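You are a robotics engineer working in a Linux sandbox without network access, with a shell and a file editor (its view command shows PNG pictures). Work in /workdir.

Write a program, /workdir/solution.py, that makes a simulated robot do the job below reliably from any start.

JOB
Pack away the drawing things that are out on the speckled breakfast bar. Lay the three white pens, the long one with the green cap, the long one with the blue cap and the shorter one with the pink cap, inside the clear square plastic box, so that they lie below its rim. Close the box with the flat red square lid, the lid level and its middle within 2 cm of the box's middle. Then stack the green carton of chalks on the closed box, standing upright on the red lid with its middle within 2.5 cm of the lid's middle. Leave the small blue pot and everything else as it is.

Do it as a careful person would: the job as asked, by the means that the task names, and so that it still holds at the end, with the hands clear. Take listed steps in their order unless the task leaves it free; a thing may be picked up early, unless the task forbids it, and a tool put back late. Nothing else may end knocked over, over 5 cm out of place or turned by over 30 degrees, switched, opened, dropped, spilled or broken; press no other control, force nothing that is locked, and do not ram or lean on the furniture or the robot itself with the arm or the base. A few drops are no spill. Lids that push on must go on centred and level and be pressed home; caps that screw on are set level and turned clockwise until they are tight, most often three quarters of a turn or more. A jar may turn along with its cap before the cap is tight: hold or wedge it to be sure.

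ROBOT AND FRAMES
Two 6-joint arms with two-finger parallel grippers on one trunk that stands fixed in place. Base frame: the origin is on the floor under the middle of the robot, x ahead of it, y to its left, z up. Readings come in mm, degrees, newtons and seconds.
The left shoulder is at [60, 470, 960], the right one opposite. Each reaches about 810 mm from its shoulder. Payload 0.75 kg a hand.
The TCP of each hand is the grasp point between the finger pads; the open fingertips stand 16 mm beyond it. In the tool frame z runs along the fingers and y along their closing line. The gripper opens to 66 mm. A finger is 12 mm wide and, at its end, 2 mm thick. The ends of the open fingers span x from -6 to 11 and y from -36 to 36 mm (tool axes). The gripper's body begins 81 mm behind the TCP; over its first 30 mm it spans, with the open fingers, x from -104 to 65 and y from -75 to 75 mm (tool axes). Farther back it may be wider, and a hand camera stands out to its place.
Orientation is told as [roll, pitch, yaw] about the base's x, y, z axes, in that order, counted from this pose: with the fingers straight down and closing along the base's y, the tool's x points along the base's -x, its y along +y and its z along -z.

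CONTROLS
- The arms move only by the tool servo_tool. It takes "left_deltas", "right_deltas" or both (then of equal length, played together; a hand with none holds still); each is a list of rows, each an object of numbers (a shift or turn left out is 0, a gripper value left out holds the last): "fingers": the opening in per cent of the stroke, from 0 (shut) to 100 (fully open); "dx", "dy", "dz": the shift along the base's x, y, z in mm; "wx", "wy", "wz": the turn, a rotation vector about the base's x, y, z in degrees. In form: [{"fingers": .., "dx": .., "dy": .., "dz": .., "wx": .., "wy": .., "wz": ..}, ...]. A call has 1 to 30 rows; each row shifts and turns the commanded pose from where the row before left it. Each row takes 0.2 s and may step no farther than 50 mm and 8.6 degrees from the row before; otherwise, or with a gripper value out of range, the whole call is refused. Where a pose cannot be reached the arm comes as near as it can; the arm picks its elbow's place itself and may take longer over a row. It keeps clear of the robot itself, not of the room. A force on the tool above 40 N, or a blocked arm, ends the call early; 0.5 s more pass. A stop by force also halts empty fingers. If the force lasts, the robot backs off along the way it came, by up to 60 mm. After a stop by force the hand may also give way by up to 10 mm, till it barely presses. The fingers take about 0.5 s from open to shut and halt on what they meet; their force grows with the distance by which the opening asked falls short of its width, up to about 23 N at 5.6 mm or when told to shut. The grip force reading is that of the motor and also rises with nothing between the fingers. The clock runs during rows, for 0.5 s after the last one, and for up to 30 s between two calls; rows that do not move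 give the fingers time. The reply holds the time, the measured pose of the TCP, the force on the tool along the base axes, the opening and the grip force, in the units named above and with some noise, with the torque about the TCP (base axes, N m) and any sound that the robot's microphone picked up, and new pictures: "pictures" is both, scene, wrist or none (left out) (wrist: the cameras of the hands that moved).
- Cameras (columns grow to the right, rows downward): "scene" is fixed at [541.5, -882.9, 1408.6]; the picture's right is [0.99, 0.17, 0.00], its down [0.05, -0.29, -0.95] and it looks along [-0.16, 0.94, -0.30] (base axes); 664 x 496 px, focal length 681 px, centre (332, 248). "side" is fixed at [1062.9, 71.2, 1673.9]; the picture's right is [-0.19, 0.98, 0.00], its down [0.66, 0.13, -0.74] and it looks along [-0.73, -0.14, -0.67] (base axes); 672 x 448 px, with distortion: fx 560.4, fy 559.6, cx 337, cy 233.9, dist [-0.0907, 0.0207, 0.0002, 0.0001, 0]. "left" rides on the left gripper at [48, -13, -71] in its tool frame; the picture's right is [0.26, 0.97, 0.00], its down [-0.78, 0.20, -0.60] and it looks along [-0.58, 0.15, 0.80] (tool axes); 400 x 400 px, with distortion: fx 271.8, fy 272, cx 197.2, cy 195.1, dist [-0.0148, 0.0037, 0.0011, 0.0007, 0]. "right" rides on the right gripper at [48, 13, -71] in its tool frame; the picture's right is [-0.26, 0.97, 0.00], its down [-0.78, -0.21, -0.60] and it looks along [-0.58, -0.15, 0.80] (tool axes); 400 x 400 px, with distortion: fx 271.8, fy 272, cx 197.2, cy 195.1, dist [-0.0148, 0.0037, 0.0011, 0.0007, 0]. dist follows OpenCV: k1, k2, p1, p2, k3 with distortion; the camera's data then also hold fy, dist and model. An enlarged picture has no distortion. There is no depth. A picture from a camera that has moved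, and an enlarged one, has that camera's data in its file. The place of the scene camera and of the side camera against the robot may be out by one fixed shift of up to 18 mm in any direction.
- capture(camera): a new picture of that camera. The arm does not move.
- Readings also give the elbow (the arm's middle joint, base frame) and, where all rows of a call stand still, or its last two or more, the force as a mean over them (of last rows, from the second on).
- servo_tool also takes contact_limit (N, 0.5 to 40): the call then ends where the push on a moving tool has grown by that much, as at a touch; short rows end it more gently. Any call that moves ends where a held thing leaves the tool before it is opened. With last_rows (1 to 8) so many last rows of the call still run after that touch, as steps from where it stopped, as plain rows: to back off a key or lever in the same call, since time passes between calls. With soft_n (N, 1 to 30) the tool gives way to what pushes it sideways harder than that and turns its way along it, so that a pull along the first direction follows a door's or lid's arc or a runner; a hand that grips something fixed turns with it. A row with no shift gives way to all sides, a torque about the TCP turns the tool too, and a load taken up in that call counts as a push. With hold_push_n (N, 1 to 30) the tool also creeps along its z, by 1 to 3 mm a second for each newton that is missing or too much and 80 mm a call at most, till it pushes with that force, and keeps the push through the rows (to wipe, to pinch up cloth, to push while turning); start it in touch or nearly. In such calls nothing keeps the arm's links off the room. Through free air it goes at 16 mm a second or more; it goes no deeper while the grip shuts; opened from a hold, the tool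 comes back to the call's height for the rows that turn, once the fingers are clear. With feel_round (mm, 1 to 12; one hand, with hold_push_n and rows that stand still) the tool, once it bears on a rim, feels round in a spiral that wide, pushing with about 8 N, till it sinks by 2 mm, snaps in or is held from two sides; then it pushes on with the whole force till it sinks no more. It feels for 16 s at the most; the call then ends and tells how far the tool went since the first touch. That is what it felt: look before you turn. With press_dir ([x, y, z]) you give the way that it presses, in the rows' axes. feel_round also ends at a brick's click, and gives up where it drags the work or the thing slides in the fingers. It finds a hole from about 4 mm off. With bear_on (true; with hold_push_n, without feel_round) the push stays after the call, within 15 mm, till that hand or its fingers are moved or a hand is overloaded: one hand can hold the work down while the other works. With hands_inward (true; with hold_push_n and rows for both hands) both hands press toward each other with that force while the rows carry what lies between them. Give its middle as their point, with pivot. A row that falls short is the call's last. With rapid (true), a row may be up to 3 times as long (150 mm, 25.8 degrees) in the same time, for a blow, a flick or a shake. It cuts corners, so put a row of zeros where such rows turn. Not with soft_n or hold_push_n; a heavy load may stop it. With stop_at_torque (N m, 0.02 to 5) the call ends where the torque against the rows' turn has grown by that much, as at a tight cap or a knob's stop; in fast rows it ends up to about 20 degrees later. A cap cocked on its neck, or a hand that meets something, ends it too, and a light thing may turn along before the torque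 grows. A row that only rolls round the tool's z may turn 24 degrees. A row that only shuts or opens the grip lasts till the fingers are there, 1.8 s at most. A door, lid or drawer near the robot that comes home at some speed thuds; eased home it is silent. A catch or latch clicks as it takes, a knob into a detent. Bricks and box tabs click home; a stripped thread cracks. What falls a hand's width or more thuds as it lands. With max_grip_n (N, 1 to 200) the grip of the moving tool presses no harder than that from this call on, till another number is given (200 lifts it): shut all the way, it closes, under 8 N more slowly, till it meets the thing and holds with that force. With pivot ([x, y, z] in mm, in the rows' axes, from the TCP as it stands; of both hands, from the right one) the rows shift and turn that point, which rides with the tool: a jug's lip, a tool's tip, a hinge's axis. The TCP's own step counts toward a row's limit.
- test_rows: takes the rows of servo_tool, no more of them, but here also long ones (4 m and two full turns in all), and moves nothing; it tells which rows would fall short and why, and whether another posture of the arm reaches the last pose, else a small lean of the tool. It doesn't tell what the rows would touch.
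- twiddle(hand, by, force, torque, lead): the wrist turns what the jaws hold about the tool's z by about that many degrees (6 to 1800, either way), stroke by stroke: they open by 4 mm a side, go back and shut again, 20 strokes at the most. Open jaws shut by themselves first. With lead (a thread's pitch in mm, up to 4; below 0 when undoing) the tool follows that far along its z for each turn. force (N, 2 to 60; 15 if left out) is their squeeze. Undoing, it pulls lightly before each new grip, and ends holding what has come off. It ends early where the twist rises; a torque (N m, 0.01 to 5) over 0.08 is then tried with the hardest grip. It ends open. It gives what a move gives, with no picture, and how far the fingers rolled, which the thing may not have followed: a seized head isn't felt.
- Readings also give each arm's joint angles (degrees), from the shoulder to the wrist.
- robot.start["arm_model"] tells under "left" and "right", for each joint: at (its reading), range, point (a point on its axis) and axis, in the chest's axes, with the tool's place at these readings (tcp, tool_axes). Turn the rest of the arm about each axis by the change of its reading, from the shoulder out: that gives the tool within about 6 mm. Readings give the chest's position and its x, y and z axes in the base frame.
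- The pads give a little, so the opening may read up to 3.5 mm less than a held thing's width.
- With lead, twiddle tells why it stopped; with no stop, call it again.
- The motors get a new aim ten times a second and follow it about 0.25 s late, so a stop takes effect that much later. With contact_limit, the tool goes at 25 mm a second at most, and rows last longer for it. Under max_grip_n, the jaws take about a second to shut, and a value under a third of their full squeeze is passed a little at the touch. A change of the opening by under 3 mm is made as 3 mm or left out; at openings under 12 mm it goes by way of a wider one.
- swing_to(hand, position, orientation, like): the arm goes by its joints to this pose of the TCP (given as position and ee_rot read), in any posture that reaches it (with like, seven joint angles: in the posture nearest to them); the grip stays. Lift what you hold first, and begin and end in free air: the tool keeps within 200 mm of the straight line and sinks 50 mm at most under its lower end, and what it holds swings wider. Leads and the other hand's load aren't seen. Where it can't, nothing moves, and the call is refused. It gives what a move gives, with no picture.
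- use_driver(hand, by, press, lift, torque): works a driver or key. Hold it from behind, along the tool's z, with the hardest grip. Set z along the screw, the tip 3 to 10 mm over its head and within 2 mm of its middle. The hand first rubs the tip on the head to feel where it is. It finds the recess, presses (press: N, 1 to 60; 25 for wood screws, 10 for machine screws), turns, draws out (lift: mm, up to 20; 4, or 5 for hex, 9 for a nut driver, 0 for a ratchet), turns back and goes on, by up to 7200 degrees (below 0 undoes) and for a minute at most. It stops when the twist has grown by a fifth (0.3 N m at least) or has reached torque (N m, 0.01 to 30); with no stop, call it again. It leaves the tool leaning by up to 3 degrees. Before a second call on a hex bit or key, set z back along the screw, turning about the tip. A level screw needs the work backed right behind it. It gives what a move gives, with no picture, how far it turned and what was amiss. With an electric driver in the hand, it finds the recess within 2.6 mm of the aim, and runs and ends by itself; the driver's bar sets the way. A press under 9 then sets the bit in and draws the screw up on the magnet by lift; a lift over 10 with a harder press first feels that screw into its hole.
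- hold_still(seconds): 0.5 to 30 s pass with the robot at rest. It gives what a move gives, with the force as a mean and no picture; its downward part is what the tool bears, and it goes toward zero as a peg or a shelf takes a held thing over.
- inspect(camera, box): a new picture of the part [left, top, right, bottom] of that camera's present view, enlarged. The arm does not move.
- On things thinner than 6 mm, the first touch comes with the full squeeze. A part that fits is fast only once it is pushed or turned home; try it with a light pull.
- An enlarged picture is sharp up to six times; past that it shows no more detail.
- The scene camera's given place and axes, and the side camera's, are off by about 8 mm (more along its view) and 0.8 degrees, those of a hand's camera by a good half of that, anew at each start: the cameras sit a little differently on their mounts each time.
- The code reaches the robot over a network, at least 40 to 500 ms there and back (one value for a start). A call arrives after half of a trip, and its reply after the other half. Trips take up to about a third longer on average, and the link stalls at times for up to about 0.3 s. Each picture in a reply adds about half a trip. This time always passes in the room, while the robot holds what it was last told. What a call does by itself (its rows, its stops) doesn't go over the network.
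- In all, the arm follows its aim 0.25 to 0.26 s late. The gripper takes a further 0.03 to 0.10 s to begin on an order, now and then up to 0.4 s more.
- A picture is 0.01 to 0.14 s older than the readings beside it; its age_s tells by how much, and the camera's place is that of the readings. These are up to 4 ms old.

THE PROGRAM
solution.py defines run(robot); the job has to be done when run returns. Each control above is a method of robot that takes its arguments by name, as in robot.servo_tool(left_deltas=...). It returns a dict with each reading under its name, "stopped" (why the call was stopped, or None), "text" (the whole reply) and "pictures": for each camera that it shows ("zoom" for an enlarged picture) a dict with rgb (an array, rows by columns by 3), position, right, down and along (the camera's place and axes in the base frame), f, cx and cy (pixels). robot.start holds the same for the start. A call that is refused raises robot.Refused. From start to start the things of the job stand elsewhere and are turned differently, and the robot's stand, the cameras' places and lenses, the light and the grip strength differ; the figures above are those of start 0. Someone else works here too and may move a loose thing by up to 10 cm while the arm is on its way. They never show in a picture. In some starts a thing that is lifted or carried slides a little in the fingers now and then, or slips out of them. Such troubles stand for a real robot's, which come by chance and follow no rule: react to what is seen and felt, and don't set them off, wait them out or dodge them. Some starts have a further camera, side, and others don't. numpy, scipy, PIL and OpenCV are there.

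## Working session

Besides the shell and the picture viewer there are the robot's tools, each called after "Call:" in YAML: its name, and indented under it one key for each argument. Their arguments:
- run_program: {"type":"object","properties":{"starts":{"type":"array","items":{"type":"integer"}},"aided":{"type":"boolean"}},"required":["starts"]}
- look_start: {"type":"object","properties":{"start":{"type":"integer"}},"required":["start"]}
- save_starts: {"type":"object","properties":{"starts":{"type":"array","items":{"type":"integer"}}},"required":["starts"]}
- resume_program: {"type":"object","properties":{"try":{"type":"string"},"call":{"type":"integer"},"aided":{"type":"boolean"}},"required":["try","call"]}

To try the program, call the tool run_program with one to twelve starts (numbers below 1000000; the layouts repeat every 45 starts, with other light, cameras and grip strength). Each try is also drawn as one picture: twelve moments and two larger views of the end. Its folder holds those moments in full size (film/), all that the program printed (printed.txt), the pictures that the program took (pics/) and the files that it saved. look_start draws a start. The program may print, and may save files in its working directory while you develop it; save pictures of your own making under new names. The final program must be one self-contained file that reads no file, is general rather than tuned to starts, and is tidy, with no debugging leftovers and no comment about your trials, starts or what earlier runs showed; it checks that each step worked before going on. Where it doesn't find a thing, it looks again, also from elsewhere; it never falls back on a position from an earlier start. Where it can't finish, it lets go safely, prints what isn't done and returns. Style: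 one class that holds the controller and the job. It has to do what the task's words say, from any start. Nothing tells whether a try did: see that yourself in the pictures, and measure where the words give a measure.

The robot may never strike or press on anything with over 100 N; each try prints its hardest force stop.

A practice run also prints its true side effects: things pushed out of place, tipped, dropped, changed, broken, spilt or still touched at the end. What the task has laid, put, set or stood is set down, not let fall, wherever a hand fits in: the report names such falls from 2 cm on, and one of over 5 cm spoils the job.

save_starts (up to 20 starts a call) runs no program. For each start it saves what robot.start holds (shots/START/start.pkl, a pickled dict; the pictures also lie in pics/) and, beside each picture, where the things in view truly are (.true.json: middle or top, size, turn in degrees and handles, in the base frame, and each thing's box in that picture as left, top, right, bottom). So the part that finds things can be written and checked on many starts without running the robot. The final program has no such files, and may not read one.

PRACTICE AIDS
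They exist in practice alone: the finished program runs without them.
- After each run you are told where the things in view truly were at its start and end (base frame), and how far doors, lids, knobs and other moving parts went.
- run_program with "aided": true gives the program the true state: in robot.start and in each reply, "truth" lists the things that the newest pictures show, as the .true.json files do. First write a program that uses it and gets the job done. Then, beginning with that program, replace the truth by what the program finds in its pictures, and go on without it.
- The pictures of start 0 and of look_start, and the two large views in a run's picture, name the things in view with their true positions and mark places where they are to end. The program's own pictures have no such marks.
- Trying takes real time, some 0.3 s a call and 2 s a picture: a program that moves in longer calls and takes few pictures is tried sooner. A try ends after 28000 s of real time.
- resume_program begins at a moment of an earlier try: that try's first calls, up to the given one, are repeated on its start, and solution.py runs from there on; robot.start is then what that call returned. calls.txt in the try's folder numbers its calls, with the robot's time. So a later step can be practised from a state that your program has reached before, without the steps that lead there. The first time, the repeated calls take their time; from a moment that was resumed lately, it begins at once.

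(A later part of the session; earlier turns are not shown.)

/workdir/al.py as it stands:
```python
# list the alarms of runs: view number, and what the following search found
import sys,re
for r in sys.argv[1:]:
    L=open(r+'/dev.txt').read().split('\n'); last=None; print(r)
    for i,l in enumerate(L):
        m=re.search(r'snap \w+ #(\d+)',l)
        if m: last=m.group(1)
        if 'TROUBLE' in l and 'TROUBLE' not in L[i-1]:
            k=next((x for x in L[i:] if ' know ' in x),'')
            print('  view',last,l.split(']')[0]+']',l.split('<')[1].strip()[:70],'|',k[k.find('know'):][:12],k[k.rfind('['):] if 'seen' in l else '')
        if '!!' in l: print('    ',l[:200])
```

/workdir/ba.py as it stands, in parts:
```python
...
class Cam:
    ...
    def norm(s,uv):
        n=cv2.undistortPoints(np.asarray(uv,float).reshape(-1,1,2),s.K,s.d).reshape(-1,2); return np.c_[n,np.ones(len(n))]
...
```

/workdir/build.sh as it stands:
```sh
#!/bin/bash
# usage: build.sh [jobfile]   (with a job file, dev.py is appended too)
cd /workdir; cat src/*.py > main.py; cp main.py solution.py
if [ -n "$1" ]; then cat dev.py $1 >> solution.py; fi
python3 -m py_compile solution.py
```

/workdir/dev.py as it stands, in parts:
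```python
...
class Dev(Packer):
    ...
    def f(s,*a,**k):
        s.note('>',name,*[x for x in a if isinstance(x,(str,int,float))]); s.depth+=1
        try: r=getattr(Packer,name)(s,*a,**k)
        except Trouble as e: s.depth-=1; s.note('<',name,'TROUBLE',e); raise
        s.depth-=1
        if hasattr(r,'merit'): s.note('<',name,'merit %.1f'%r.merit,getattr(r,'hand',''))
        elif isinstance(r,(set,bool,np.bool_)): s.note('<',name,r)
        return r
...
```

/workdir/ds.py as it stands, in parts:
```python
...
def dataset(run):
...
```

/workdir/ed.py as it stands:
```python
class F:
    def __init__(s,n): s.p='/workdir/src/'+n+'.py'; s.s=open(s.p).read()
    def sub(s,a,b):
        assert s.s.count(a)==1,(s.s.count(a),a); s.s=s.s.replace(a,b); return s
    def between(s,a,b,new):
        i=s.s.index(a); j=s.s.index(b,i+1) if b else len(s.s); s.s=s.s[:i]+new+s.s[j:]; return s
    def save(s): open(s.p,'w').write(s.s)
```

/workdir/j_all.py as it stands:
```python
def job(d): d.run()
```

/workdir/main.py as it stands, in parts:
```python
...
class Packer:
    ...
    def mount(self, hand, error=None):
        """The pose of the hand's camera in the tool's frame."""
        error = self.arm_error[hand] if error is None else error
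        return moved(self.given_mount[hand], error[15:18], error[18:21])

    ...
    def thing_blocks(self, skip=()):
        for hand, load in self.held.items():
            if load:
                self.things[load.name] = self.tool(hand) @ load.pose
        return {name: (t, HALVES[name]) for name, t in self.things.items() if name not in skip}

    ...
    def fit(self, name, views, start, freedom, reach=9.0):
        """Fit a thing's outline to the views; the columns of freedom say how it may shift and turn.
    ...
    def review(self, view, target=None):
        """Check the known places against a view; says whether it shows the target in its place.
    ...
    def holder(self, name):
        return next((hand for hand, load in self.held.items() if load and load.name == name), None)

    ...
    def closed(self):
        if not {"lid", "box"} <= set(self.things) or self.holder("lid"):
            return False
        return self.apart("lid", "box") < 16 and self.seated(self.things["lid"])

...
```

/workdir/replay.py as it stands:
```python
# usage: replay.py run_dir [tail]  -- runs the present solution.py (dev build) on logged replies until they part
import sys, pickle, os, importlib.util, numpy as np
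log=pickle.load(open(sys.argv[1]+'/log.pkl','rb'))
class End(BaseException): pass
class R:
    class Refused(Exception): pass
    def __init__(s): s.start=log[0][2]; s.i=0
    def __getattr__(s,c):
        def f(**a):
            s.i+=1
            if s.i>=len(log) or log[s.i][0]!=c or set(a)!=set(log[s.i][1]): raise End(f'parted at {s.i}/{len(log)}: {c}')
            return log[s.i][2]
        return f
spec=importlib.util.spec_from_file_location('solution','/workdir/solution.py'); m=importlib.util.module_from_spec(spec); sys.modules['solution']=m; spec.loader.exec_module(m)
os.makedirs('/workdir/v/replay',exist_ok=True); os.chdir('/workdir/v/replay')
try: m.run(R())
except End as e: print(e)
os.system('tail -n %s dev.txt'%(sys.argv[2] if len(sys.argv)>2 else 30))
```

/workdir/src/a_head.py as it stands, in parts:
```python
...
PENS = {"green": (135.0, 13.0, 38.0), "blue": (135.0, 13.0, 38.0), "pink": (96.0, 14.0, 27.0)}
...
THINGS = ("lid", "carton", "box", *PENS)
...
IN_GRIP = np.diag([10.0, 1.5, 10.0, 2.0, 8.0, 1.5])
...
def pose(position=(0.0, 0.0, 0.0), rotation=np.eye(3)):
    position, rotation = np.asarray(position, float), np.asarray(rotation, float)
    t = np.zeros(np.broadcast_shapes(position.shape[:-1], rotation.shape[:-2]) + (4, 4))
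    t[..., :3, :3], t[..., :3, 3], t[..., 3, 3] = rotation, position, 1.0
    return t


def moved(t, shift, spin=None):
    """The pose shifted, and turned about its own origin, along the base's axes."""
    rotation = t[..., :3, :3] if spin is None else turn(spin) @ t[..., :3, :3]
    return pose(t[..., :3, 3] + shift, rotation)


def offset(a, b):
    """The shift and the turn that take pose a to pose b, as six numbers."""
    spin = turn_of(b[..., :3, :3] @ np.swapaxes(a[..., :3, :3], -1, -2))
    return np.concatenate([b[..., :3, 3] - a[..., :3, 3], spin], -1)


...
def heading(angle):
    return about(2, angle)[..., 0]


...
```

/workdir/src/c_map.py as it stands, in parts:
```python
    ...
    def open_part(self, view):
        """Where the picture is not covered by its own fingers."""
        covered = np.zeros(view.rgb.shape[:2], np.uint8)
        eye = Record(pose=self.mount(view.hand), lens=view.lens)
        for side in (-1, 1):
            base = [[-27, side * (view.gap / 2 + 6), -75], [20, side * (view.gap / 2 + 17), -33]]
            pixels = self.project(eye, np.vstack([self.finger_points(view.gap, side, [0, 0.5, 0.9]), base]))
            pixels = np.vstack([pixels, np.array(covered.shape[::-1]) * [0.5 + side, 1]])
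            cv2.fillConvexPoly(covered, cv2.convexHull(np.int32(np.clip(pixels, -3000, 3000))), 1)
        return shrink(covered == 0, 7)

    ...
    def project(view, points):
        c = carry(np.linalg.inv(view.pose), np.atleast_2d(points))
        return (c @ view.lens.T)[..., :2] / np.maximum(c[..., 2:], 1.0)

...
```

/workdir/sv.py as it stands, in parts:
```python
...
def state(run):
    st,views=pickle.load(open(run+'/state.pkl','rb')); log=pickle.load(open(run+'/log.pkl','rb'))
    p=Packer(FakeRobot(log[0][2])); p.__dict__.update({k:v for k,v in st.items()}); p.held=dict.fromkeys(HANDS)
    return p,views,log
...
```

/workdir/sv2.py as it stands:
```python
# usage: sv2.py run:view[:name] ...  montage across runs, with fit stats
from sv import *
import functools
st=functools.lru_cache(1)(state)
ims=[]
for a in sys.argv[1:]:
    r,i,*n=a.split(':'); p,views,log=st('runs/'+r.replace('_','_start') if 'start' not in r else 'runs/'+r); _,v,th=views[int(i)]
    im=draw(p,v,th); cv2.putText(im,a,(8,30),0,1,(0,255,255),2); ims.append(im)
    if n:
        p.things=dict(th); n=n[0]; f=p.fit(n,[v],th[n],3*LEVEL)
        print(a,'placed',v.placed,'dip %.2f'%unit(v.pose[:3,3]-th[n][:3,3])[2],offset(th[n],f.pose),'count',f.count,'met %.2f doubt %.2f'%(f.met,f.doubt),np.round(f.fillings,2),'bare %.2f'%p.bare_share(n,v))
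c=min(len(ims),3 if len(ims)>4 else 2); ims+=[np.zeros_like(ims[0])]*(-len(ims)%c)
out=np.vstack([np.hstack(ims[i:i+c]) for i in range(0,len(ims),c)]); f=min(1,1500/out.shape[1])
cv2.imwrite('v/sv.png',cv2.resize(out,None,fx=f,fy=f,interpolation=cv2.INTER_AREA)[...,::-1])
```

View /workdir/v/sv.png

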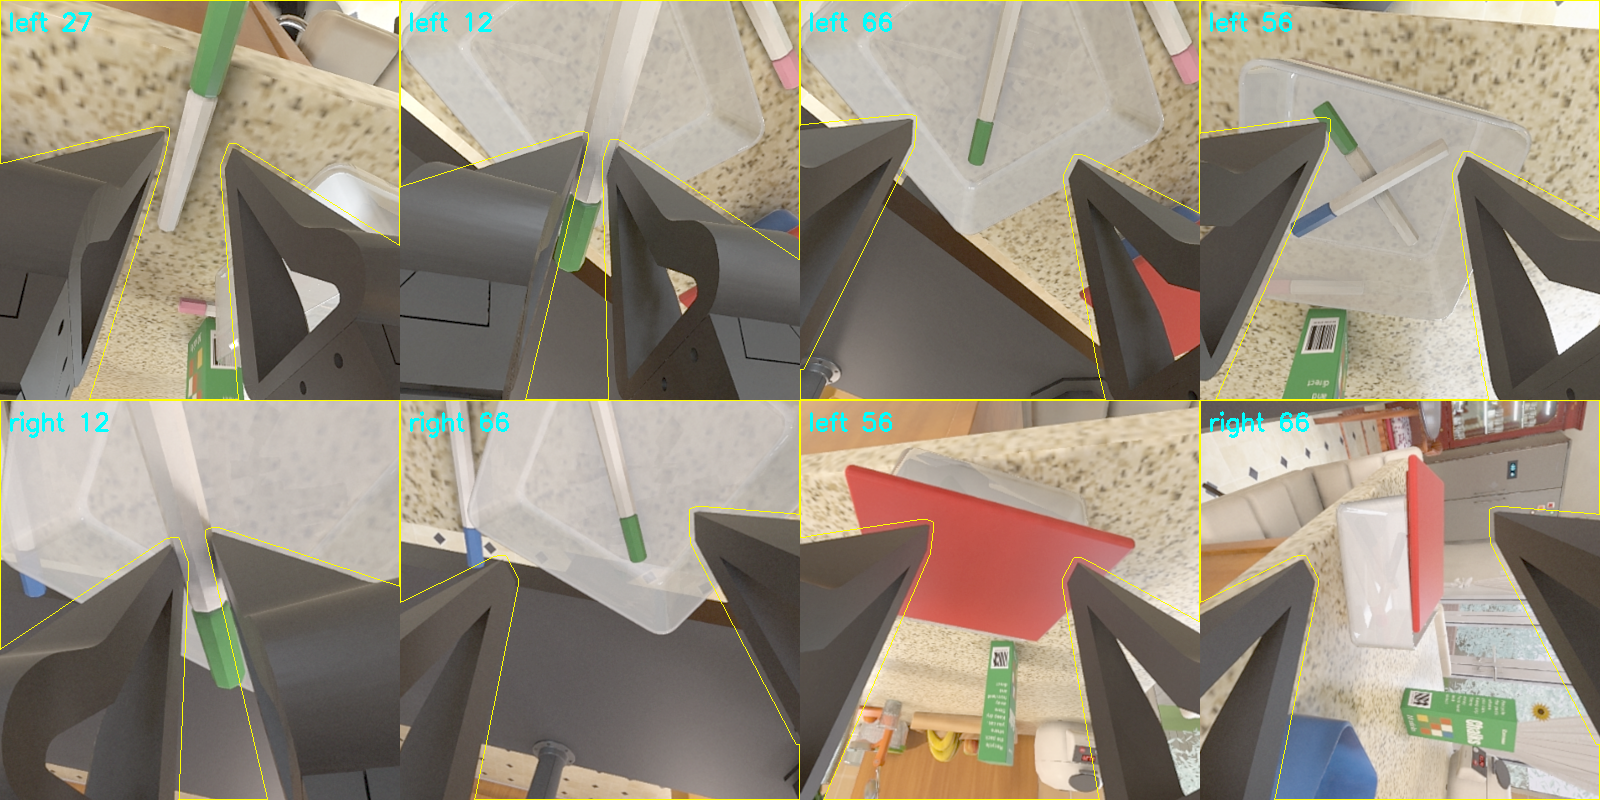

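```bash
cd /workdir; cat > t_x.py <<'E'
from sv import *
p,views,log=state('runs/011_start1'); v=views[28][1]
eye=Record(pose=p.mount('left'),lens=v.lens)
for pt in ([20,-23,-33],[24,-23,-33],[26,-23,-38],[27,-21,-36],[28,-22,-40],[26,23,-38],[28,22,-40]): print(pt,p.project(eye,pt))
E
python3 t_x.py
cat > t_rev3.py <<'E'
# false alarm / detection rates of review() over logged views
from ds import *
import sys
rng=np.random.default_rng(0)
from collections import defaultdict
S=defaultdict(list)
for run in sys.argv[1:]:
    p,D=dataset(run); p.alarms=Counter()
    for k,v,th,ok in D[16:]:
        v.open=p.open_part(v)
        for n in ok:
            for disp in (0,1):
                p.things=dict(th); p.packed=set(); p.lost=set(THINGS)-{n}; p.alarms.clear()
                if n in ('lid','carton') and not any(abs(th[n][2,3]-z)<3.5 for z in (966,981,985,1000,1078)): continue
                if disp:
                    if n=='box' and p.closed(): continue
                    p.things[n]=moved(th[n],rng.uniform(25,70)*heading(rng.uniform(0,360)))
                try: r='ok' if p.review(v,n) else '?'
                except Trouble: r='gone'
                S[n,disp].append((r,run[5:].replace('start','')+':%d:%s'%(k,n)))
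for (n,d),L in sorted(S.items()):
    print(n,d,Counter(r for r,_ in L),' '.join(x for r,x in L if r==('gone','ok')[d]))
E
sed -i 's/\[20, side \* (view.gap \/ 2 + 17), -33\]/[27, side * (view.gap \/ 2 + 16), -37]/' src/c_map.py; ./build.sh j_all.py; time python3 t_rev3.py runs/011_start*
```

```text
[20, -23, -33] [[107.99 165.55]]
[24, -23, -33] [[109.23 148.45]]
[26, -23, -38] [[102.74 151.48]]
[27, -21, -36] [[117.21 144.04]]
[28, -22, -40] [[106.13 148.  ]]
[26, 23, -38] [[333.54 201.96]]
[28, 22, -40] [[338.72 199.42]]
blue 0 Counter({'?': 37, 'ok': 27}) 
blue 1 Counter({'?': 45, 'gone': 18, 'ok': 1}) 011_23:23:blue
box 0 Counter({'ok': 217, '?': 101, 'gone': 3}) 011_12:23:box 011_23:22:box 011_29:19:box
box 1 Counter({'?': 207, 'gone': 63, 'ok': 3}) 011_20:28:box 011_20:32:box 011_20:47:box
carton 0 Counter({'?': 224, 'ok': 83, 'gone': 1}) 011_1:40:carton
carton 1 Counter({'?': 229, 'gone': 79}) 
green 0 Counter({'ok': 25, '?': 2}) 
green 1 Counter({'gone': 21, '?': 6}) 
lid 0 Counter({'?': 158, 'ok': 139}) 
lid 1 Counter({'?': 213, 'gone': 84}) 
pink 0 Counter({'ok': 79, '?': 74}) 
pink 1 Counter({'?': 116, 'gone': 37}) 
real	0m20.855s
user	0m20.715s
sys	0m0.300s
```

```bash
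cd /workdir; sed -i 's/for pt in (.*): print/for pt in ([26,-34,-42],[27,-34,-42],[28,-36,-45],[27,34,-42],[28,36,-45]): print/' t_x.py; python3 t_x.py; python3 sv2.py 011_12:23:box 011_23:22:box 011_29:19:box 011_1:40:carton 011_20:28:box 011_20:47:box
```

```text
[26, -34, -42] [[ 25.57 147.81]]
[27, -34, -42] [[ 24.85 142.23]]
[28, -36, -45] [[ -0.98 142.05]]
[27, 34, -42] [[394.73 221.62]]
[28, 36, -45] [[417.04 230.61]]
011_12:23:box placed True dip 0.30 [ 6.29  0.01  0.    0.    0.   -0.92] count 57 met 0.58 doubt 0.83 [] bare 0.00
011_23:22:box placed True dip 0.64 [ 5.88  0.17 -0.    0.   -0.   -0.09] count 84 met 0.63 doubt 0.46 [1.] bare 0.00
011_29:19:box placed True dip 0.99 [-4.99  1.31 -0.   -0.   -0.    1.51] count 94 met 0.62 doubt 0.70 [0.99] bare 0.00
011_1:40:carton placed True dip 0.38 [ 1.51 -3.08  0.   -0.   -0.   -5.57] count 79 met 0.93 doubt 1.02 [0.87] bare 0.00
011_20:28:box placed True dip 0.96 [ 1.12  1.96 -0.    0.    0.   -0.83] count 100 met 0.72 doubt 0.32 [0.88] bare 0.00
011_20:47:box placed True dip 0.80 [ 0.04  0.25  0.   -0.   -0.   -0.31] count 64 met 0.90 doubt 0.69 [] bare 0.00
```

View /workdir/v/sv.png

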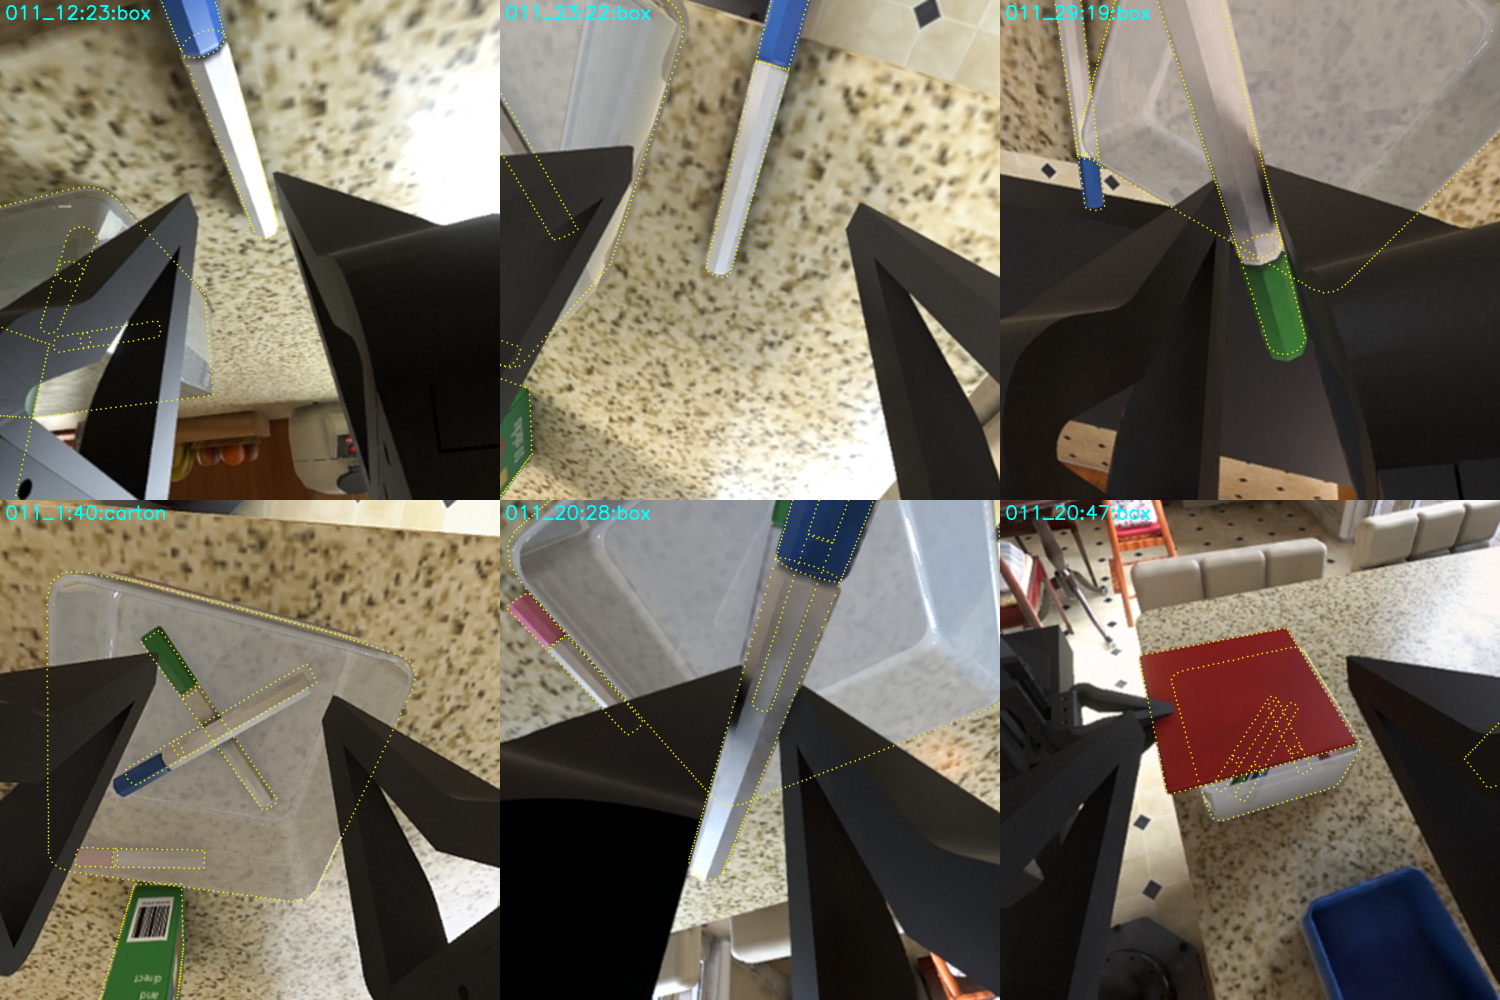

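```bash
cd /workdir; sed -i 's/\[27, side \* (view.gap \/ 2 + 16), -37\]/[25, side * (view.gap \/ 2 + 28), -42]/' src/c_map.py; cat > /tmp/e1.py <<'E'
import sys; sys.path.insert(0,'/workdir')
from ed import F
F('d_find').sub('''        return self.thing_blocks([name, *PENS] + ["box"] * (name not in PENS))''','''        lying = [pen for pen in PENS if not self.holder(pen)]
        return self.thing_blocks([name, *lying] + ["box"] * (name not in PENS or name not in lying))''').save()
E
python3 /tmp/e1.py; ./build.sh j_all.py
cat > t_pen.py <<'E'
from sv import *
import sys
rng=np.random.default_rng(0)
for run in sys.argv[1:]:
    p,views,log=state(run); print(run)
    for k,(i,v,th) in enumerate(views):
        if not 8<v.gap<15: continue
        tool=v.pose@np.linalg.inv(p.mount(v.hand))
        for n in PENS:
            if np.linalg.norm(th[n][:3,3]-tool[:3,3])<50:
                p.things=dict(th); p.things.pop('box'); v.open=p.open_part(v); out=[]
                for pert in (np.zeros(6),[8,0,0,0,0,0],[0,0,0,0,12,0],[-6,0,3,0,-10,0]):
                    R=block_diag(tool[:3,:3],tool[:3,:3]); d=R@pert
                    st=moved(th[n],d[:3],d[3:]); f=p.fit(n,[v],st,R@IN_GRIP,20.)
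                    o=R.T@offset(th[n],f.pose)
                    out.append('%s %.2f %.1f %.2f'%(np.round(o[[0,2,4]],1),f.met,f.doubt,f.filling))
                print(' ',k,n,' | '.join(out))
E
python3 t_pen.py runs/011_start{1,9,20,29}
```

```text
runs/011_start1
  28 green [-4.4  5.1 -2.3] 0.30 6.2 0.89 | [-3.4  3.6 -1.5] 0.30 6.2 0.89 | [-2.5  2.3 -0.6] 0.27 6.3 0.89 | [-6.8  8.8 -4.5] 0.31 6.3 0.91
  29 green [-4.7  5.3 -1.4] 0.30 6.1 0.89 | [-3.9  4.2 -0.8] 0.31 6.1 0.89 | [-3.2  2.9  0.1] 0.29 6.2 0.89 | [-7.2  9.2 -3.5] 0.31 6.2 0.90
  34 blue [ 0.9 -2.1  1.8] 0.30 6.0 0.67 | [ 3.4 -5.8  3.6] 0.31 3.6 0.67 | [ 3.5 -6.1  3.8] 0.30 4.0 0.67 | [-1.3  1.4 -0.1] 0.31 6.2 0.74
  37 blue [ 2.3 -4.1  2.7] 0.31 4.7 0.67 | [ 1.6 -3.2  2.3] 0.29 5.9 0.67 | [ 3.4 -5.9  3.7] 0.31 4.2 0.67 | [-1.2  1.3 -0.1] 0.30 6.2 0.74
  38 blue [ 2.5 -4.4  2.8] 0.27 4.7 0.67 | [ 3.2 -5.5  3.3] 0.27 4.3 0.67 | [ 3.5 -6.   3.7] 0.26 4.1 0.67 | [-1.2  1.1  0. ] 0.26 6.2 0.73
runs/011_start9
  19 green [ 0.8 -1.9  1.1] 0.30 5.5 0.80 | [ 1.8 -3.2  1.5] 0.30 5.7 0.80 | [ 2.7 -4.8  2.4] 0.29 5.6 0.80 | [-3.9  4.9  0.6] 0.24 4.8 0.81
  20 green [ 1.1 -2.4  1.7] 0.29 5.6 0.84 | [ 1.8 -3.5  2.2] 0.30 5.6 0.84 | [ 2.1 -4.1  2.5] 0.28 5.6 0.84 | [-1.5  1.5 -0.4] 0.29 5.7 0.84
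  25 blue [-10.7  11.2  -5. ] 0.31 4.6 0.71 | [-10.   10.8  -4.8] 0.34 4.5 0.70 | [-8.4  8.5 -2.3] 0.31 4.7 0.69 | [-22.1  24.9 -18.2] 0.36 2.4 0.70
  26 blue [  4.4 -11.5  10.9] 0.16 7.0 0.65 | [  5.7 -13.4  12.3] 0.17 7.1 0.64 | [  6.6 -16.4  18.1] 0.15 7.1 0.62 | [-0.6 -3.4  2.1] 0.16 6.2 0.71
  31 pink [ 5.5 -6.6  5.7] 0.52 2.3 0.70 | [ 5.6 -6.8  6. ] 0.53 2.3 0.70 | [ 5.7 -7.1  6.4] 0.54 2.2 0.70 | [ 5.1 -6.   5.1] 0.52 2.4 0.70
  32 pink [ 13.4 -17.2  11.6] 0.50 2.0 0.69 | [ 13.6 -17.3  11.6] 0.50 2.0 0.69 | [ 13.4 -17.4  12.2] 0.48 2.0 0.69 | [ 13.  -16.5  11.3] 0.50 2.0 0.68
runs/011_start20
  19 green [-4.   5.6 -3.3] 0.60 2.3 1.00 | [-7.1  9.6 -8.7] 0.60 2.6 1.00 | [-3.5  5.  -2.7] 0.60 2.3 1.00 | [-4.4  6.2 -3.8] 0.62 2.2 1.00
  20 green [-4.3  5.9 -3.4] 0.63 2.2 0.99 | [-7.4  9.9 -8.7] 0.64 2.6 0.99 | [-3.9  5.3 -2.9] 0.63 2.3 0.99 | [-4.7  6.5 -4. ] 0.63 2.2 0.99
  28 blue [-0.2 -7.  -6.8] 0.58 2.0 0.93 | [ 0.6 -2.2  1.1] 0.59 2.0 0.96 | [-0.3 -6.7 -6.4] 0.57 2.0 0.93 | [-0.2 -7.1 -7. ] 0.58 2.0 0.93
  29 blue [ 0.6 -2.8  1.4] 0.42 2.0 0.95 | [ 1.8 -3.1  0.6] 0.31 8.4 0.93 | [-0.1 -8.7 -6.7] 0.38 2.0 0.87 | [ 0.1 -7.4 -6.7] 0.28 2.0 0.87
  35 pink [ 1.4 -2.7  8.7] 0.34 1.9 0.84 | [ 1.1 -2.8  7.1] 0.44 1.9 0.69 | [ 1.4 -2.9  9. ] 0.33 1.9 0.84 | [ 1.1 -2.6  6.8] 0.45 1.9 0.69
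  36 pink [ 1.5 -3.9  5.7] 0.33 1.9 0.86 | [ 1.1 -2.6  7.3] 0.46 1.9 0.72 | [ 1.6 -4.2  6.3] 0.32 1.9 0.86 | [ 1.3 -3.6  4.8] 0.34 1.9 0.86
runs/011_start29
  19 green [-4.7  3.2 -2.9] 0.32 4.4 0.90 | [-4.   2.3 -2.4] 0.32 4.5 0.89 | [-3.7  1.8 -2. ] 0.31 4.5 0.89 | [-6.1  5.3 -4.1] 0.34 4.6 0.90
  20 green [-5.2  4.  -3.4] 0.30 5.3 0.90 | [-4.5  3.  -2.9] 0.30 5.3 0.89 | [-3.8  2.  -2.2] 0.29 5.4 0.89 | [-8.5  8.4 -5.9] 0.32 5.0 0.91
  25 blue [ 1.5 -1.4 -0.1] 0.34 5.8 0.91 | [ 0.8 -0.6 -0.8] 0.33 5.7 0.91 | [ 1.6 -1.9  1. ] 0.28 5.7 0.91 | [-2.6  3.9 -4.1] 0.35 5.7 0.92
  26 blue [-0.8  1.3 -2.2] 0.34 4.2 0.92 | [-0.3  0.7 -1.7] 0.35 4.2 0.92 | [-0.1  0.  -0.5] 0.32 4.4 0.92 | [-5.1  6.8 -6.4] 0.35 5.5 0.93
  31 pink [ 1.9 -5.   3.1] 0.59 1.9 0.98 | [ 1.9 -5.   3.1] 0.59 1.9 0.98 | [ 2.  -5.   3.1] 0.59 1.9 0.98 | [ 1.9 -4.9  3. ] 0.59 1.9 0.98
  32 pink [  1.1 -13.  -10.1] 0.48 2.0 0.99 | [  1.2 -13.3 -10.4] 0.48 2.0 0.99 | [  1.2 -13.3 -10.2] 0.48 2.0 0.99 | [  1.8 -24.1 -26.8] 0.36 1.9 0.77
```

Call:
run_program:
  starts: [1,3,4,5,6,7,8,10,11,13,14,15]
  aided: true

```text
start 1: the simulator could not run this start; take another

start 3: the program ran to its end; ended at 452 s after 178 calls; force stops 0; side effects: none; picture: runs/012_start3/film.png
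truly, at the start (base frame, mm): green felt pen middle [312.0, -230.0, 916.0], turned 90.0 degrees; food box middle [336.0, -118.0, 945.0], turned 167.0 degrees; blue felt pen middle [312.0, 20.0, 916.0], turned 90.0 degrees; pink marker pen middle [500.0, -148.0, 917.0], turned 0.0 degrees; food box lid middle [400.0, -350.0, 966.0], turned 0.0 degrees; chalks box middle [570.0, -238.0, 1000.0], turned 0.0 degrees; snack pot middle [400.0, -350.0, 935.0], turned 0.0 degrees
truly, at the end (base frame, mm): green felt pen middle [334.0, -120.0, 920.0], turned 124.0 degrees; food box middle [336.0, -118.0, 945.0], turned 167.0 degrees; blue felt pen middle [331.0, -112.0, 933.0], turned 29.0 degrees; pink marker pen middle [389.0, -121.0, 929.0], turned 3.0 degrees; food box lid middle [338.0, -118.0, 981.0], turned -14.0 degrees; chalks box middle [337.0, -117.0, 1078.0], turned 30.0 degrees; snack pot middle [400.0, -350.0, 935.0], turned 0.0 degrees
truly, parts that move: near bar stool seat turns from -180 (shut) to 180 (open) degrees: -0 at the start, -0 to -0 on the way, -0 at the end
The pens are in the box, the lid is on and the carton stands on it.

start 4: the simulator could not run this start; take another

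start 5: the simulator could not run this start; take another

start 6: the simulator could not run this start; take another

start 7: the program ran to its end; ended at 529 s after 198 calls; force stops 0; side effects: none; picture: runs/012_start7/film.png
truly, at the start (base frame, mm): green felt pen middle [362.0, 70.0, 916.0], turned 90.0 degrees; food box middle [431.0, 180.0, 945.0], turned -167.0 degrees; blue felt pen middle [362.0, 320.0, 916.0], turned 90.0 degrees; pink marker pen middle [550.0, 152.0, 917.0], turned 0.0 degrees; food box lid middle [450.0, -50.0, 966.0], turned 0.0 degrees; chalks box middle [643.0, 191.0, 1000.0], turned 0.0 degrees; dumpling press lever middle [430.0, -539.0, 1023.0], turned to 105.0 degrees (shut 0.0, open 105.0); dumpling press middle [430.0, -642.0, 935.0], turned 0.0 degrees; lettuce heart middle [564.0, -474.0, 942.0], turned 0.0 degrees; lettuce heart middle [571.0, -416.0, 940.0], turned 3.0 degrees; salad board middle [565.0, -440.0, 915.0], turned 0.0 degrees; snack pot middle [450.0, -50.0, 935.0], turned 0.0 degrees; filled dumpling wrapper middle [600.0, -605.0, 931.0], turned 0.0 degrees; blue-sprig dumpling plate middle [600.0, -640.0, 919.0], turned 86.0 degrees; filled dumpling wrapper middle [600.0, -675.0, 931.0], turned 0.0 degrees
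truly, at the end (base frame, mm): green felt pen middle [379.0, 176.0, 920.0], turned 148.0 degrees; food box middle [392.0, 171.0, 945.0], turned -167.0 degrees; blue felt pen middle [405.0, 167.0, 920.0], turned 148.0 degrees; pink marker pen middle [453.0, 176.0, 928.0], turned 18.0 degrees; food box lid middle [391.0, 167.0, 981.0], turned 13.0 degrees; chalks box middle [390.0, 166.0, 1078.0], turned -40.0 degrees; dumpling press lever middle [430.0, -539.0, 1023.0], turned to 105.0 degrees (shut 0.0, open 105.0); dumpling press middle [430.0, -642.0, 935.0], turned 0.0 degrees; lettuce heart middle [564.0, -474.0, 942.0], turned 0.0 degrees; lettuce heart middle [571.0, -416.0, 940.0], turned 3.0 degrees; salad board middle [565.0, -440.0, 915.0], turned 0.0 degrees
truly, parts that move: dumpling press lever turns from 0 (shut) to 105 (open) degrees: 105 at the start, 105 to 105 on the way, 105 at the end; near bar stool seat turns from -180 (shut) to 180 (open) degrees: -0 at the start, -0 to -0 on the way, -0 at the end
The pens are in the box, the lid is on and the carton stands on it.

start 8: the program ran to its end; ended at 445 s after 184 calls; force stops 0; side effects: none; picture: runs/012_start8/film.png
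truly, at the start (base frame, mm): green felt pen middle [362.0, -230.0, 916.0], turned 90.0 degrees; food box middle [428.0, -110.0, 945.0], turned -160.0 degrees; blue felt pen middle [362.0, 20.0, 916.0], turned 90.0 degrees; pink marker pen middle [550.0, -148.0, 917.0], turned 0.0 degrees; food box lid middle [450.0, -350.0, 966.0], turned 0.0 degrees; chalks box middle [709.0, -223.0, 1000.0], turned 0.0 degrees; snack pot middle [450.0, -350.0, 935.0], turned 0.0 degrees
truly, at the end (base frame, mm): green felt pen middle [428.0, -109.0, 920.0], turned 156.0 degrees; food box middle [428.0, -110.0, 945.0], turned -160.0 degrees; blue felt pen middle [435.0, -111.0, 933.0], turned 69.0 degrees; pink marker pen middle [460.0, -167.0, 921.0], turned -70.0 degrees; food box lid middle [431.0, -109.0, 981.0], turned 20.0 degrees; chalks box middle [430.0, -108.0, 1078.0], turned -9.0 degrees; snack pot middle [450.0, -350.0, 935.0], turned 0.0 degrees
truly, parts that move: near bar stool seat turns from -180 (shut) to 180 (open) degrees: -0 at the start, -0 to -0 on the way, -0 at the end
The pens are in the box, the lid is on and the carton stands on it.

start 10: the program ran to its end; ended at 457 s after 209 calls; force stops 0; side effects: none; picture: runs/012_start10/film.png
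truly, at the start (base frame, mm): green felt pen middle [312.0, -180.0, 916.0], turned 90.0 degrees; food box middle [343.0, -53.0, 945.0], turned 122.0 degrees; blue felt pen middle [312.0, 70.0, 916.0], turned 90.0 degrees; pink marker pen middle [500.0, -98.0, 917.0], turned 0.0 degrees; food box lid middle [400.0, -300.0, 966.0], turned 0.0 degrees; chalks box middle [583.0, -58.0, 1000.0], turned 0.0 degrees; snack pot middle [400.0, -300.0, 935.0], turned 0.0 degrees; bunch of chrysanthemums middle [690.0, -431.0, 1142.0], turned 0.0 degrees
truly, at the end (base frame, mm): green felt pen middle [343.0, -51.0, 920.0], turned 76.0 degrees; food box middle [344.0, -52.0, 945.0], turned 122.0 degrees; blue felt pen middle [343.0, -54.0, 934.0], turned 167.0 degrees; pink marker pen middle [336.0, -82.0, 941.0], turned 79.0 degrees; food box lid middle [345.0, -47.0, 981.0], turned 32.0 degrees; chalks box middle [346.0, -46.0, 1078.0], turned -11.0 degrees; snack pot middle [400.0, -300.0, 935.0], turned 0.0 degrees
truly, parts that move: near bar stool seat turns from -180 (shut) to 180 (open) degrees: -0 at the start, -0 to -0 on the way, -0 at the end
Trouble: not seen where expected: carton.
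Trouble: not seen where expected: carton.
The pens are in the box, the lid is on and the carton stands on it.

start 11: the simulator could not run this start; take another

start 13: the program ran to its end; ended at 467 s after 203 calls; force stops 0; side effects: none; picture: runs/012_start13/film.png
truly, at the start (base frame, mm): green felt pen middle [312.0, -230.0, 916.0], turned 90.0 degrees; food box middle [390.0, -106.0, 945.0], turned -168.0 degrees; blue felt pen middle [312.0, 20.0, 916.0], turned 90.0 degrees; pink marker pen middle [500.0, -148.0, 917.0], turned 0.0 degrees; food box lid middle [400.0, -350.0, 966.0], turned 0.0 degrees; chalks box middle [592.0, -201.0, 1000.0], turned 0.0 degrees; snack pot middle [400.0, -350.0, 935.0], turned 0.0 degrees
truly, at the end (base frame, mm): green felt pen middle [352.0, -115.0, 920.0], turned 148.0 degrees; food box middle [351.0, -114.0, 945.0], turned -168.0 degrees; blue felt pen middle [351.0, -118.0, 933.0], turned 58.0 degrees; pink marker pen middle [345.0, -60.0, 928.0], turned 88.0 degrees; food box lid middle [353.0, -116.0, 981.0], turned 11.0 degrees; chalks box middle [352.0, -112.0, 1078.0], turned 31.0 degrees; snack pot middle [400.0, -350.0, 935.0], turned 0.0 degrees
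truly, parts that move: near bar stool seat turns from -180 (shut) to 180 (open) degrees: -0 at the start, -0 to -0 on the way, -0 at the end
The pens are in the box, the lid is on and the carton stands on it.

start 14: the program ran to its end; ended at 535 s after 211 calls; force stops 0; side effects: none; picture: runs/012_start14/film.png
truly, at the start (base frame, mm): green felt pen middle [312.0, -180.0, 916.0], turned 90.0 degrees; food box middle [384.0, -63.0, 945.0], turned -11.0 degrees; blue felt pen middle [312.0, 70.0, 916.0], turned 90.0 degrees; pink marker pen middle [500.0, -98.0, 917.0], turned 0.0 degrees; food box lid middle [400.0, -300.0, 966.0], turned 0.0 degrees; chalks box middle [570.0, -33.0, 1000.0], turned 0.0 degrees; snack pot middle [400.0, -300.0, 935.0], turned 0.0 degrees; bunch of chrysanthemums middle [690.0, -431.0, 1142.0], turned 0.0 degrees
truly, at the end (base frame, mm): green felt pen middle [363.0, -60.0, 920.0], turned 124.0 degrees; food box middle [365.0, -59.0, 945.0], turned -11.0 degrees; blue felt pen middle [364.0, -57.0, 933.0], turned 25.0 degrees; pink marker pen middle [347.0, -74.0, 933.0], turned 33.0 degrees; food box lid middle [366.0, -60.0, 981.0], turned -12.0 degrees; chalks box middle [368.0, -59.0, 1078.0], turned -11.0 degrees; snack pot middle [400.0, -300.0, 935.0], turned 0.0 degrees; dumpling press lever middle [380.0, -789.0, 1023.0], turned to 105.0 degrees (shut 0.0, open 105.0)
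truly, parts that move: dumpling press lever turns from 0 (shut) to 105 (open) degrees: 105 at the start, 105 to 105 on the way, 105 at the end; near bar stool seat turns from -180 (shut) to 180 (open) degrees: -0 at the start, -0 to -0 on the way, -0 at the end
The pens are in the box, the lid is on and the carton stands on it.

start 15: the simulator could not run this start; take another
```

```bash
cd /workdir; ls -la runs | tail -16; for s in 1 4 5 6 11 15; do echo "== $s"; ls runs/012_start$s 2>&1 | head; tail -n 3 runs/012_start$s/dev.txt 2>&1 | cut -c1-200; done; df -h . | tail -1; du -sh runs; python3 al.py runs/012_start{3,7,8,10,13,14}; tail -qn1 runs/012_start{3,7,8,10,13,14}/dev.txt
```

```text
drwxr-xr-x  4 agent agent 4096 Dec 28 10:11 011_start20
drwxr-xr-x  4 agent agent 4096 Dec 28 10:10 011_start23
drwxr-xr-x  4 agent agent 4096 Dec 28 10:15 011_start29
drwxr-xr-x  4 agent agent 4096 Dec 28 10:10 011_start9
drwxr-xr-x  4 agent agent 4096 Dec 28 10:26 012_start1
drwxr-xr-x  4 agent agent 4096 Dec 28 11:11 012_start10
drwxr-xr-x  4 agent agent 4096 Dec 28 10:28 012_start11
drwxr-xr-x  4 agent agent 4096 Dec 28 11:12 012_start13
drwxr-xr-x  4 agent agent 4096 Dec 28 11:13 012_start14
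drwxr-xr-x  4 agent agent 4096 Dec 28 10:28 012_start15
drwxr-xr-x  4 agent agent 4096 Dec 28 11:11 012_start3
drwxr-xr-x  4 agent agent 4096 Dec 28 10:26 012_start4
drwxr-xr-x  4 agent agent 4096 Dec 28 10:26 012_start5
drwxr-xr-x  4 agent agent 4096 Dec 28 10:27 012_start6
drwxr-xr-x  4 agent agent 4096 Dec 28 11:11 012_start7
drwxr-xr-x  4 agent agent 4096 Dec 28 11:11 012_start8
== 1
dev.txt
pics
printed.txt
solution.py
[142 t375 w2441]     < watch True
[142 t375 w2441]     > review box
[142 t375 w2441]     < review True
== 4
dev.txt
pics
printed.txt
solution.py
[184 t391 w2014]    settle left [ 0.5 -0.4 -0.1 -0.1  0.  -0.2] -> [ 0.5 -0.4 -0.1 -0.1  0.  -0.2] 0
[186 t395 w2024]   > search lid
[188 t402 w2038]    gap left 66.0 -> 66.0 0.0
== 5
dev.txt
pics
printed.txt
solution.py
[123 t299 w751]   > plan_pen pink
[123 t299 w753]   < plan_pen merit 1.3 left
[123 t299 w753]   > take
== 6
dev.txt
pics
printed.txt
solution.py
[165 t344 w1978]   < plan_carton merit 14.9 right
[165 t344 w1978]   > take 12.0
[167 t356 w2002]    > verify carton right
== 11
dev.txt
pics
printed.txt
solution.py
[166 t337 w1940]    > search lid
[166 t337 w1940]     know lid [393.2 227.6 968.4] yaw 80.6 tilt 5.2 [ -1.9  17.1 -17.7   4.7  -4.5  88.5]
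[169 t350 w1967]     gap left 66.0 -> 65.9 0.0
== 15
dev.txt
pics
printed.txt
solution.py
[106 t264 w687]    < review True
[108 t268 w841]    settle right [ 0.5 -1.4 -4.8 -0.5  0.2 -0.1] -> [ 0.  -0.5 -0.5 -0.2  0.1 -0.1] 1
[109 t286 w891]    gap right 0 -> 12.5 32.0
/dev/vda        252G  5.2G   76G   7% /
2.4G	runs
runs/012_start3
runs/012_start7
runs/012_start8
runs/012_start10
  view 30 [88 t192 w525] review TROUBLE not seen where expected: carton | know carton  [-0.4 -0.3  0.   0.  -0.  -0.2]
  view 35 [101 t211 w567] review TROUBLE not seen where expected: carton | know carton  [   0.2   -0.2   -0.    -0.     0.  -179.7]
runs/012_start13
runs/012_start14
[176 t441 w2654]  > finish
[197 t521 w2631]  > finish
[182 t435 w2576]  > finish
[208 t450 w2599]  > finish
[202 t459 w2608]  > finish
[209 t525 w2711]  > finish
```

```bash
cd /workdir; dmesg 2>/dev/null | tail -5; grep -v -e '> review' -e '< review' runs/012_start11/dev.txt | tail -n 42 | cut -c1-180; /usr/bin/time -v python3 replay.py runs/012_start3 1 2>&1 | grep -e Maxim -e parted -e Elaps; ls runs/012_start11/pics | tail -8
```

```text
[135 t271 w1792]     know box [417.2 207.7 945. ] yaw 81.9 tilt 0.0 [-0.9  0.7  0.   0.   0.  -0. ]
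[137 t274 w1799]     snap left #45 True [ 0.3 -0.4 -0.3 -0.2 -0.  -0. ] q [-27 -19 114  72  95  67]
[137 t274 w1799]     know box [417.1 207.4 945. ] yaw 82.0 tilt 0.0 [-0.1 -0.3  0.  -0.   0.   0.1]
[137 t274 w1799]    > plan_lid
[137 t274 w1799]    < plan_lid merit 14.4 left
[137 t274 w1799]    > take
[139 t286 w1821]     > verify lid left
[140 t286 w1822]      snap left #46 True [ 0.6  0.6  0.3 -0.1 -0.2 -0.1] q [ 83  48  69 -89  82  27]
[142 t294 w1838]      snap right #47 True [ 0.   0.4 -0.3 -0.1  0.1  0. ] q [  35   15   65    9   69 -154]
[142 t294 w1838]       know lid [449.5 -46.8 966.1] yaw 0.5 tilt 0.1 [-0.5  0.1  0.   0.   0.   0.2]
[143 t296 w1841]     gap left 32.0 -> 32.0 0.1
[144 t297 w1844]     settle left [-1.6 -0.  -3.  -0.   0.1 -0. ] -> [-1.6 -0.  -3.  -0.   0.1 -0. ] 0
[145 t297 w1846]     snap right #48 True [ 0.   0.4 -0.4 -0.1  0.1  0. ] q [  35   15   65    9   69 -154]
[145 t297 w1846]      know lid [449.4 -46.8 966.1] yaw 0.5 tilt 0.1 [-0. -0.  0.  0.  0.  0.]
[147 t301 w1851]     settle left [ 0.  -1.5 -0.4 -0.   0.2 -0.3] -> [-0.3  0.3  0.8 -0.1 -0.2  0.3] 1
[148 t301 w1852]     snap right #49 True [ 0.   0.3 -0.3 -0.1  0.1  0. ] q [  35   15   65    9   69 -154]
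[148 t301 w1852]      know lid [449.4 -46.9 966.1] yaw 0.5 tilt 0.1 [-0.1 -0.1  0.   0.   0.   0. ]
[149 t303 w1856]     settle left [ 0.7 -0.3 -1.   0.2  0.1 -0.1] -> [ 0.7 -0.3 -1.   0.2  0.1 -0.1] 0
[150 t303 w1857]     snap right #50 True [-0.1  0.3 -0.3 -0.1  0.1  0. ] q [  35   15   65    9   69 -154]
[150 t303 w1857]      know lid [449.3 -46.9 966.1] yaw 0.5 tilt 0.1 [-0.1  0.   0.   0.   0.  -0. ]
[151 t305 w1861]     gap left 0 -> 12.1 23.6
[153 t308 w1869]    snap right #51 True [ 0.   0.2 -0.2 -0.1  0.1  0.1] q [  35   15   65    9   69 -154]
[153 t308 w1869]    > watch left
[153 t308 w1869]    < watch True
[153 t308 w1869]    > lower left box
[157 t325 w1911]     snap right #52 True [-0.5  0.3  0.1  0.   0.1  0. ] q [47 37 47 52 70 31]
[157 t325 w1911]     > watch left
[157 t325 w1911]     < watch True
[158 t327 w1916]     settle left [ 0.7  1.   0.3 -0.1 -0.2  0.1] -> [ 0.7  1.   0.3 -0.1 -0.2  0.1] 0
[159 t327 w1917]     snap right #53 True [-0.4  0.2  0.   0.1  0.1 -0. ] q [47 37 47 52 70 31]
[159 t327 w1917]     > watch left
[159 t327 w1917]     < watch True
[160 t329 w1921]     settle left [ 0.5  0.4 -0.4  0.4 -0.3 -0. ] -> [ 0.5  0.4 -0.4  0.4 -0.3 -0. ] 0
[161 t329 w1923]     snap right #54 True [-0.4  0.1  0.   0.   0.  -0. ] q [47 37 47 52 70 31]
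[161 t329 w1923]     > watch left
[161 t329 w1923]     < watch True
[163 t333 w1932]    gap left 30 -> 30.0 0.1
[164 t334 w1934]    settle left [-1.2 -0.5  0.1 -0.8  0.1 -0.3] -> [-1.2 -0.5  0.1 -0.8  0.1 -0.3] 0
[166 t337 w1940]    snap right #55 True [-0.6  0.3 -0.2  0.1  0.  -0.1] q [47 37 47 52 70 31]
[166 t337 w1940]    > search lid
[166 t337 w1940]     know lid [393.2 227.6 968.4] yaw 80.6 tilt 5.2 [ -1.9  17.1 -17.7   4.7  -4.5  88.5]
[169 t350 w1967]     gap left 66.0 -> 65.9 0.0
190_right.json
190_right.png
192_right.json
192_right.png
197_right.json
197_right.png
202_left.json
202_left.png
```

```bash
cd /workdir; ls runs/012_start11/pics/*.png | tail -8; python3 - <<'E'
import cv2,glob,numpy as np
f=sorted(glob.glob('/workdir/runs/012_start11/pics/*.png'))[-4:]
cv2.imwrite('/workdir/v/sv.png',np.hstack([cv2.imread(x) for x in f]))
E
which time; python3 - <<'E'
import subprocess,resource
print(subprocess.run('python3 replay.py runs/012_start3 1',shell=True,capture_output=True,text=True,cwd='/workdir').stdout[-400:]); print(resource.getrusage(resource.RUSAGE_CHILDREN))
E
```

```text
runs/012_start11/pics/177_right.png
runs/012_start11/pics/180_right.png
runs/012_start11/pics/183_right.png
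runs/012_start11/pics/188_right.png
runs/012_start11/pics/190_right.png
runs/012_start11/pics/192_right.png
runs/012_start11/pics/197_right.png
runs/012_start11/pics/202_left.png
[176 t441 w42]  > finish
The pens are in the box, the lid is on and the carton stands on it.

resource.struct_rusage(ru_utime=50.473055, ru_stime=0.5804969999999999, ru_maxrss=458020, ru_ixrss=0, ru_idrss=0, ru_isrss=0, ru_minflt=301482, ru_majflt=66, ru_nswap=0, ru_inblock=132104, ru_oublock=150200, ru_msgsnd=0, ru_msgrcv=0, ru_nsignals=0, ru_nvcsw=1203, ru_nivcsw=427)which: no time in (/usr/local/sbin:/usr/local/bin:/usr/sbin:/usr/bin:/sbin:/bin)
```

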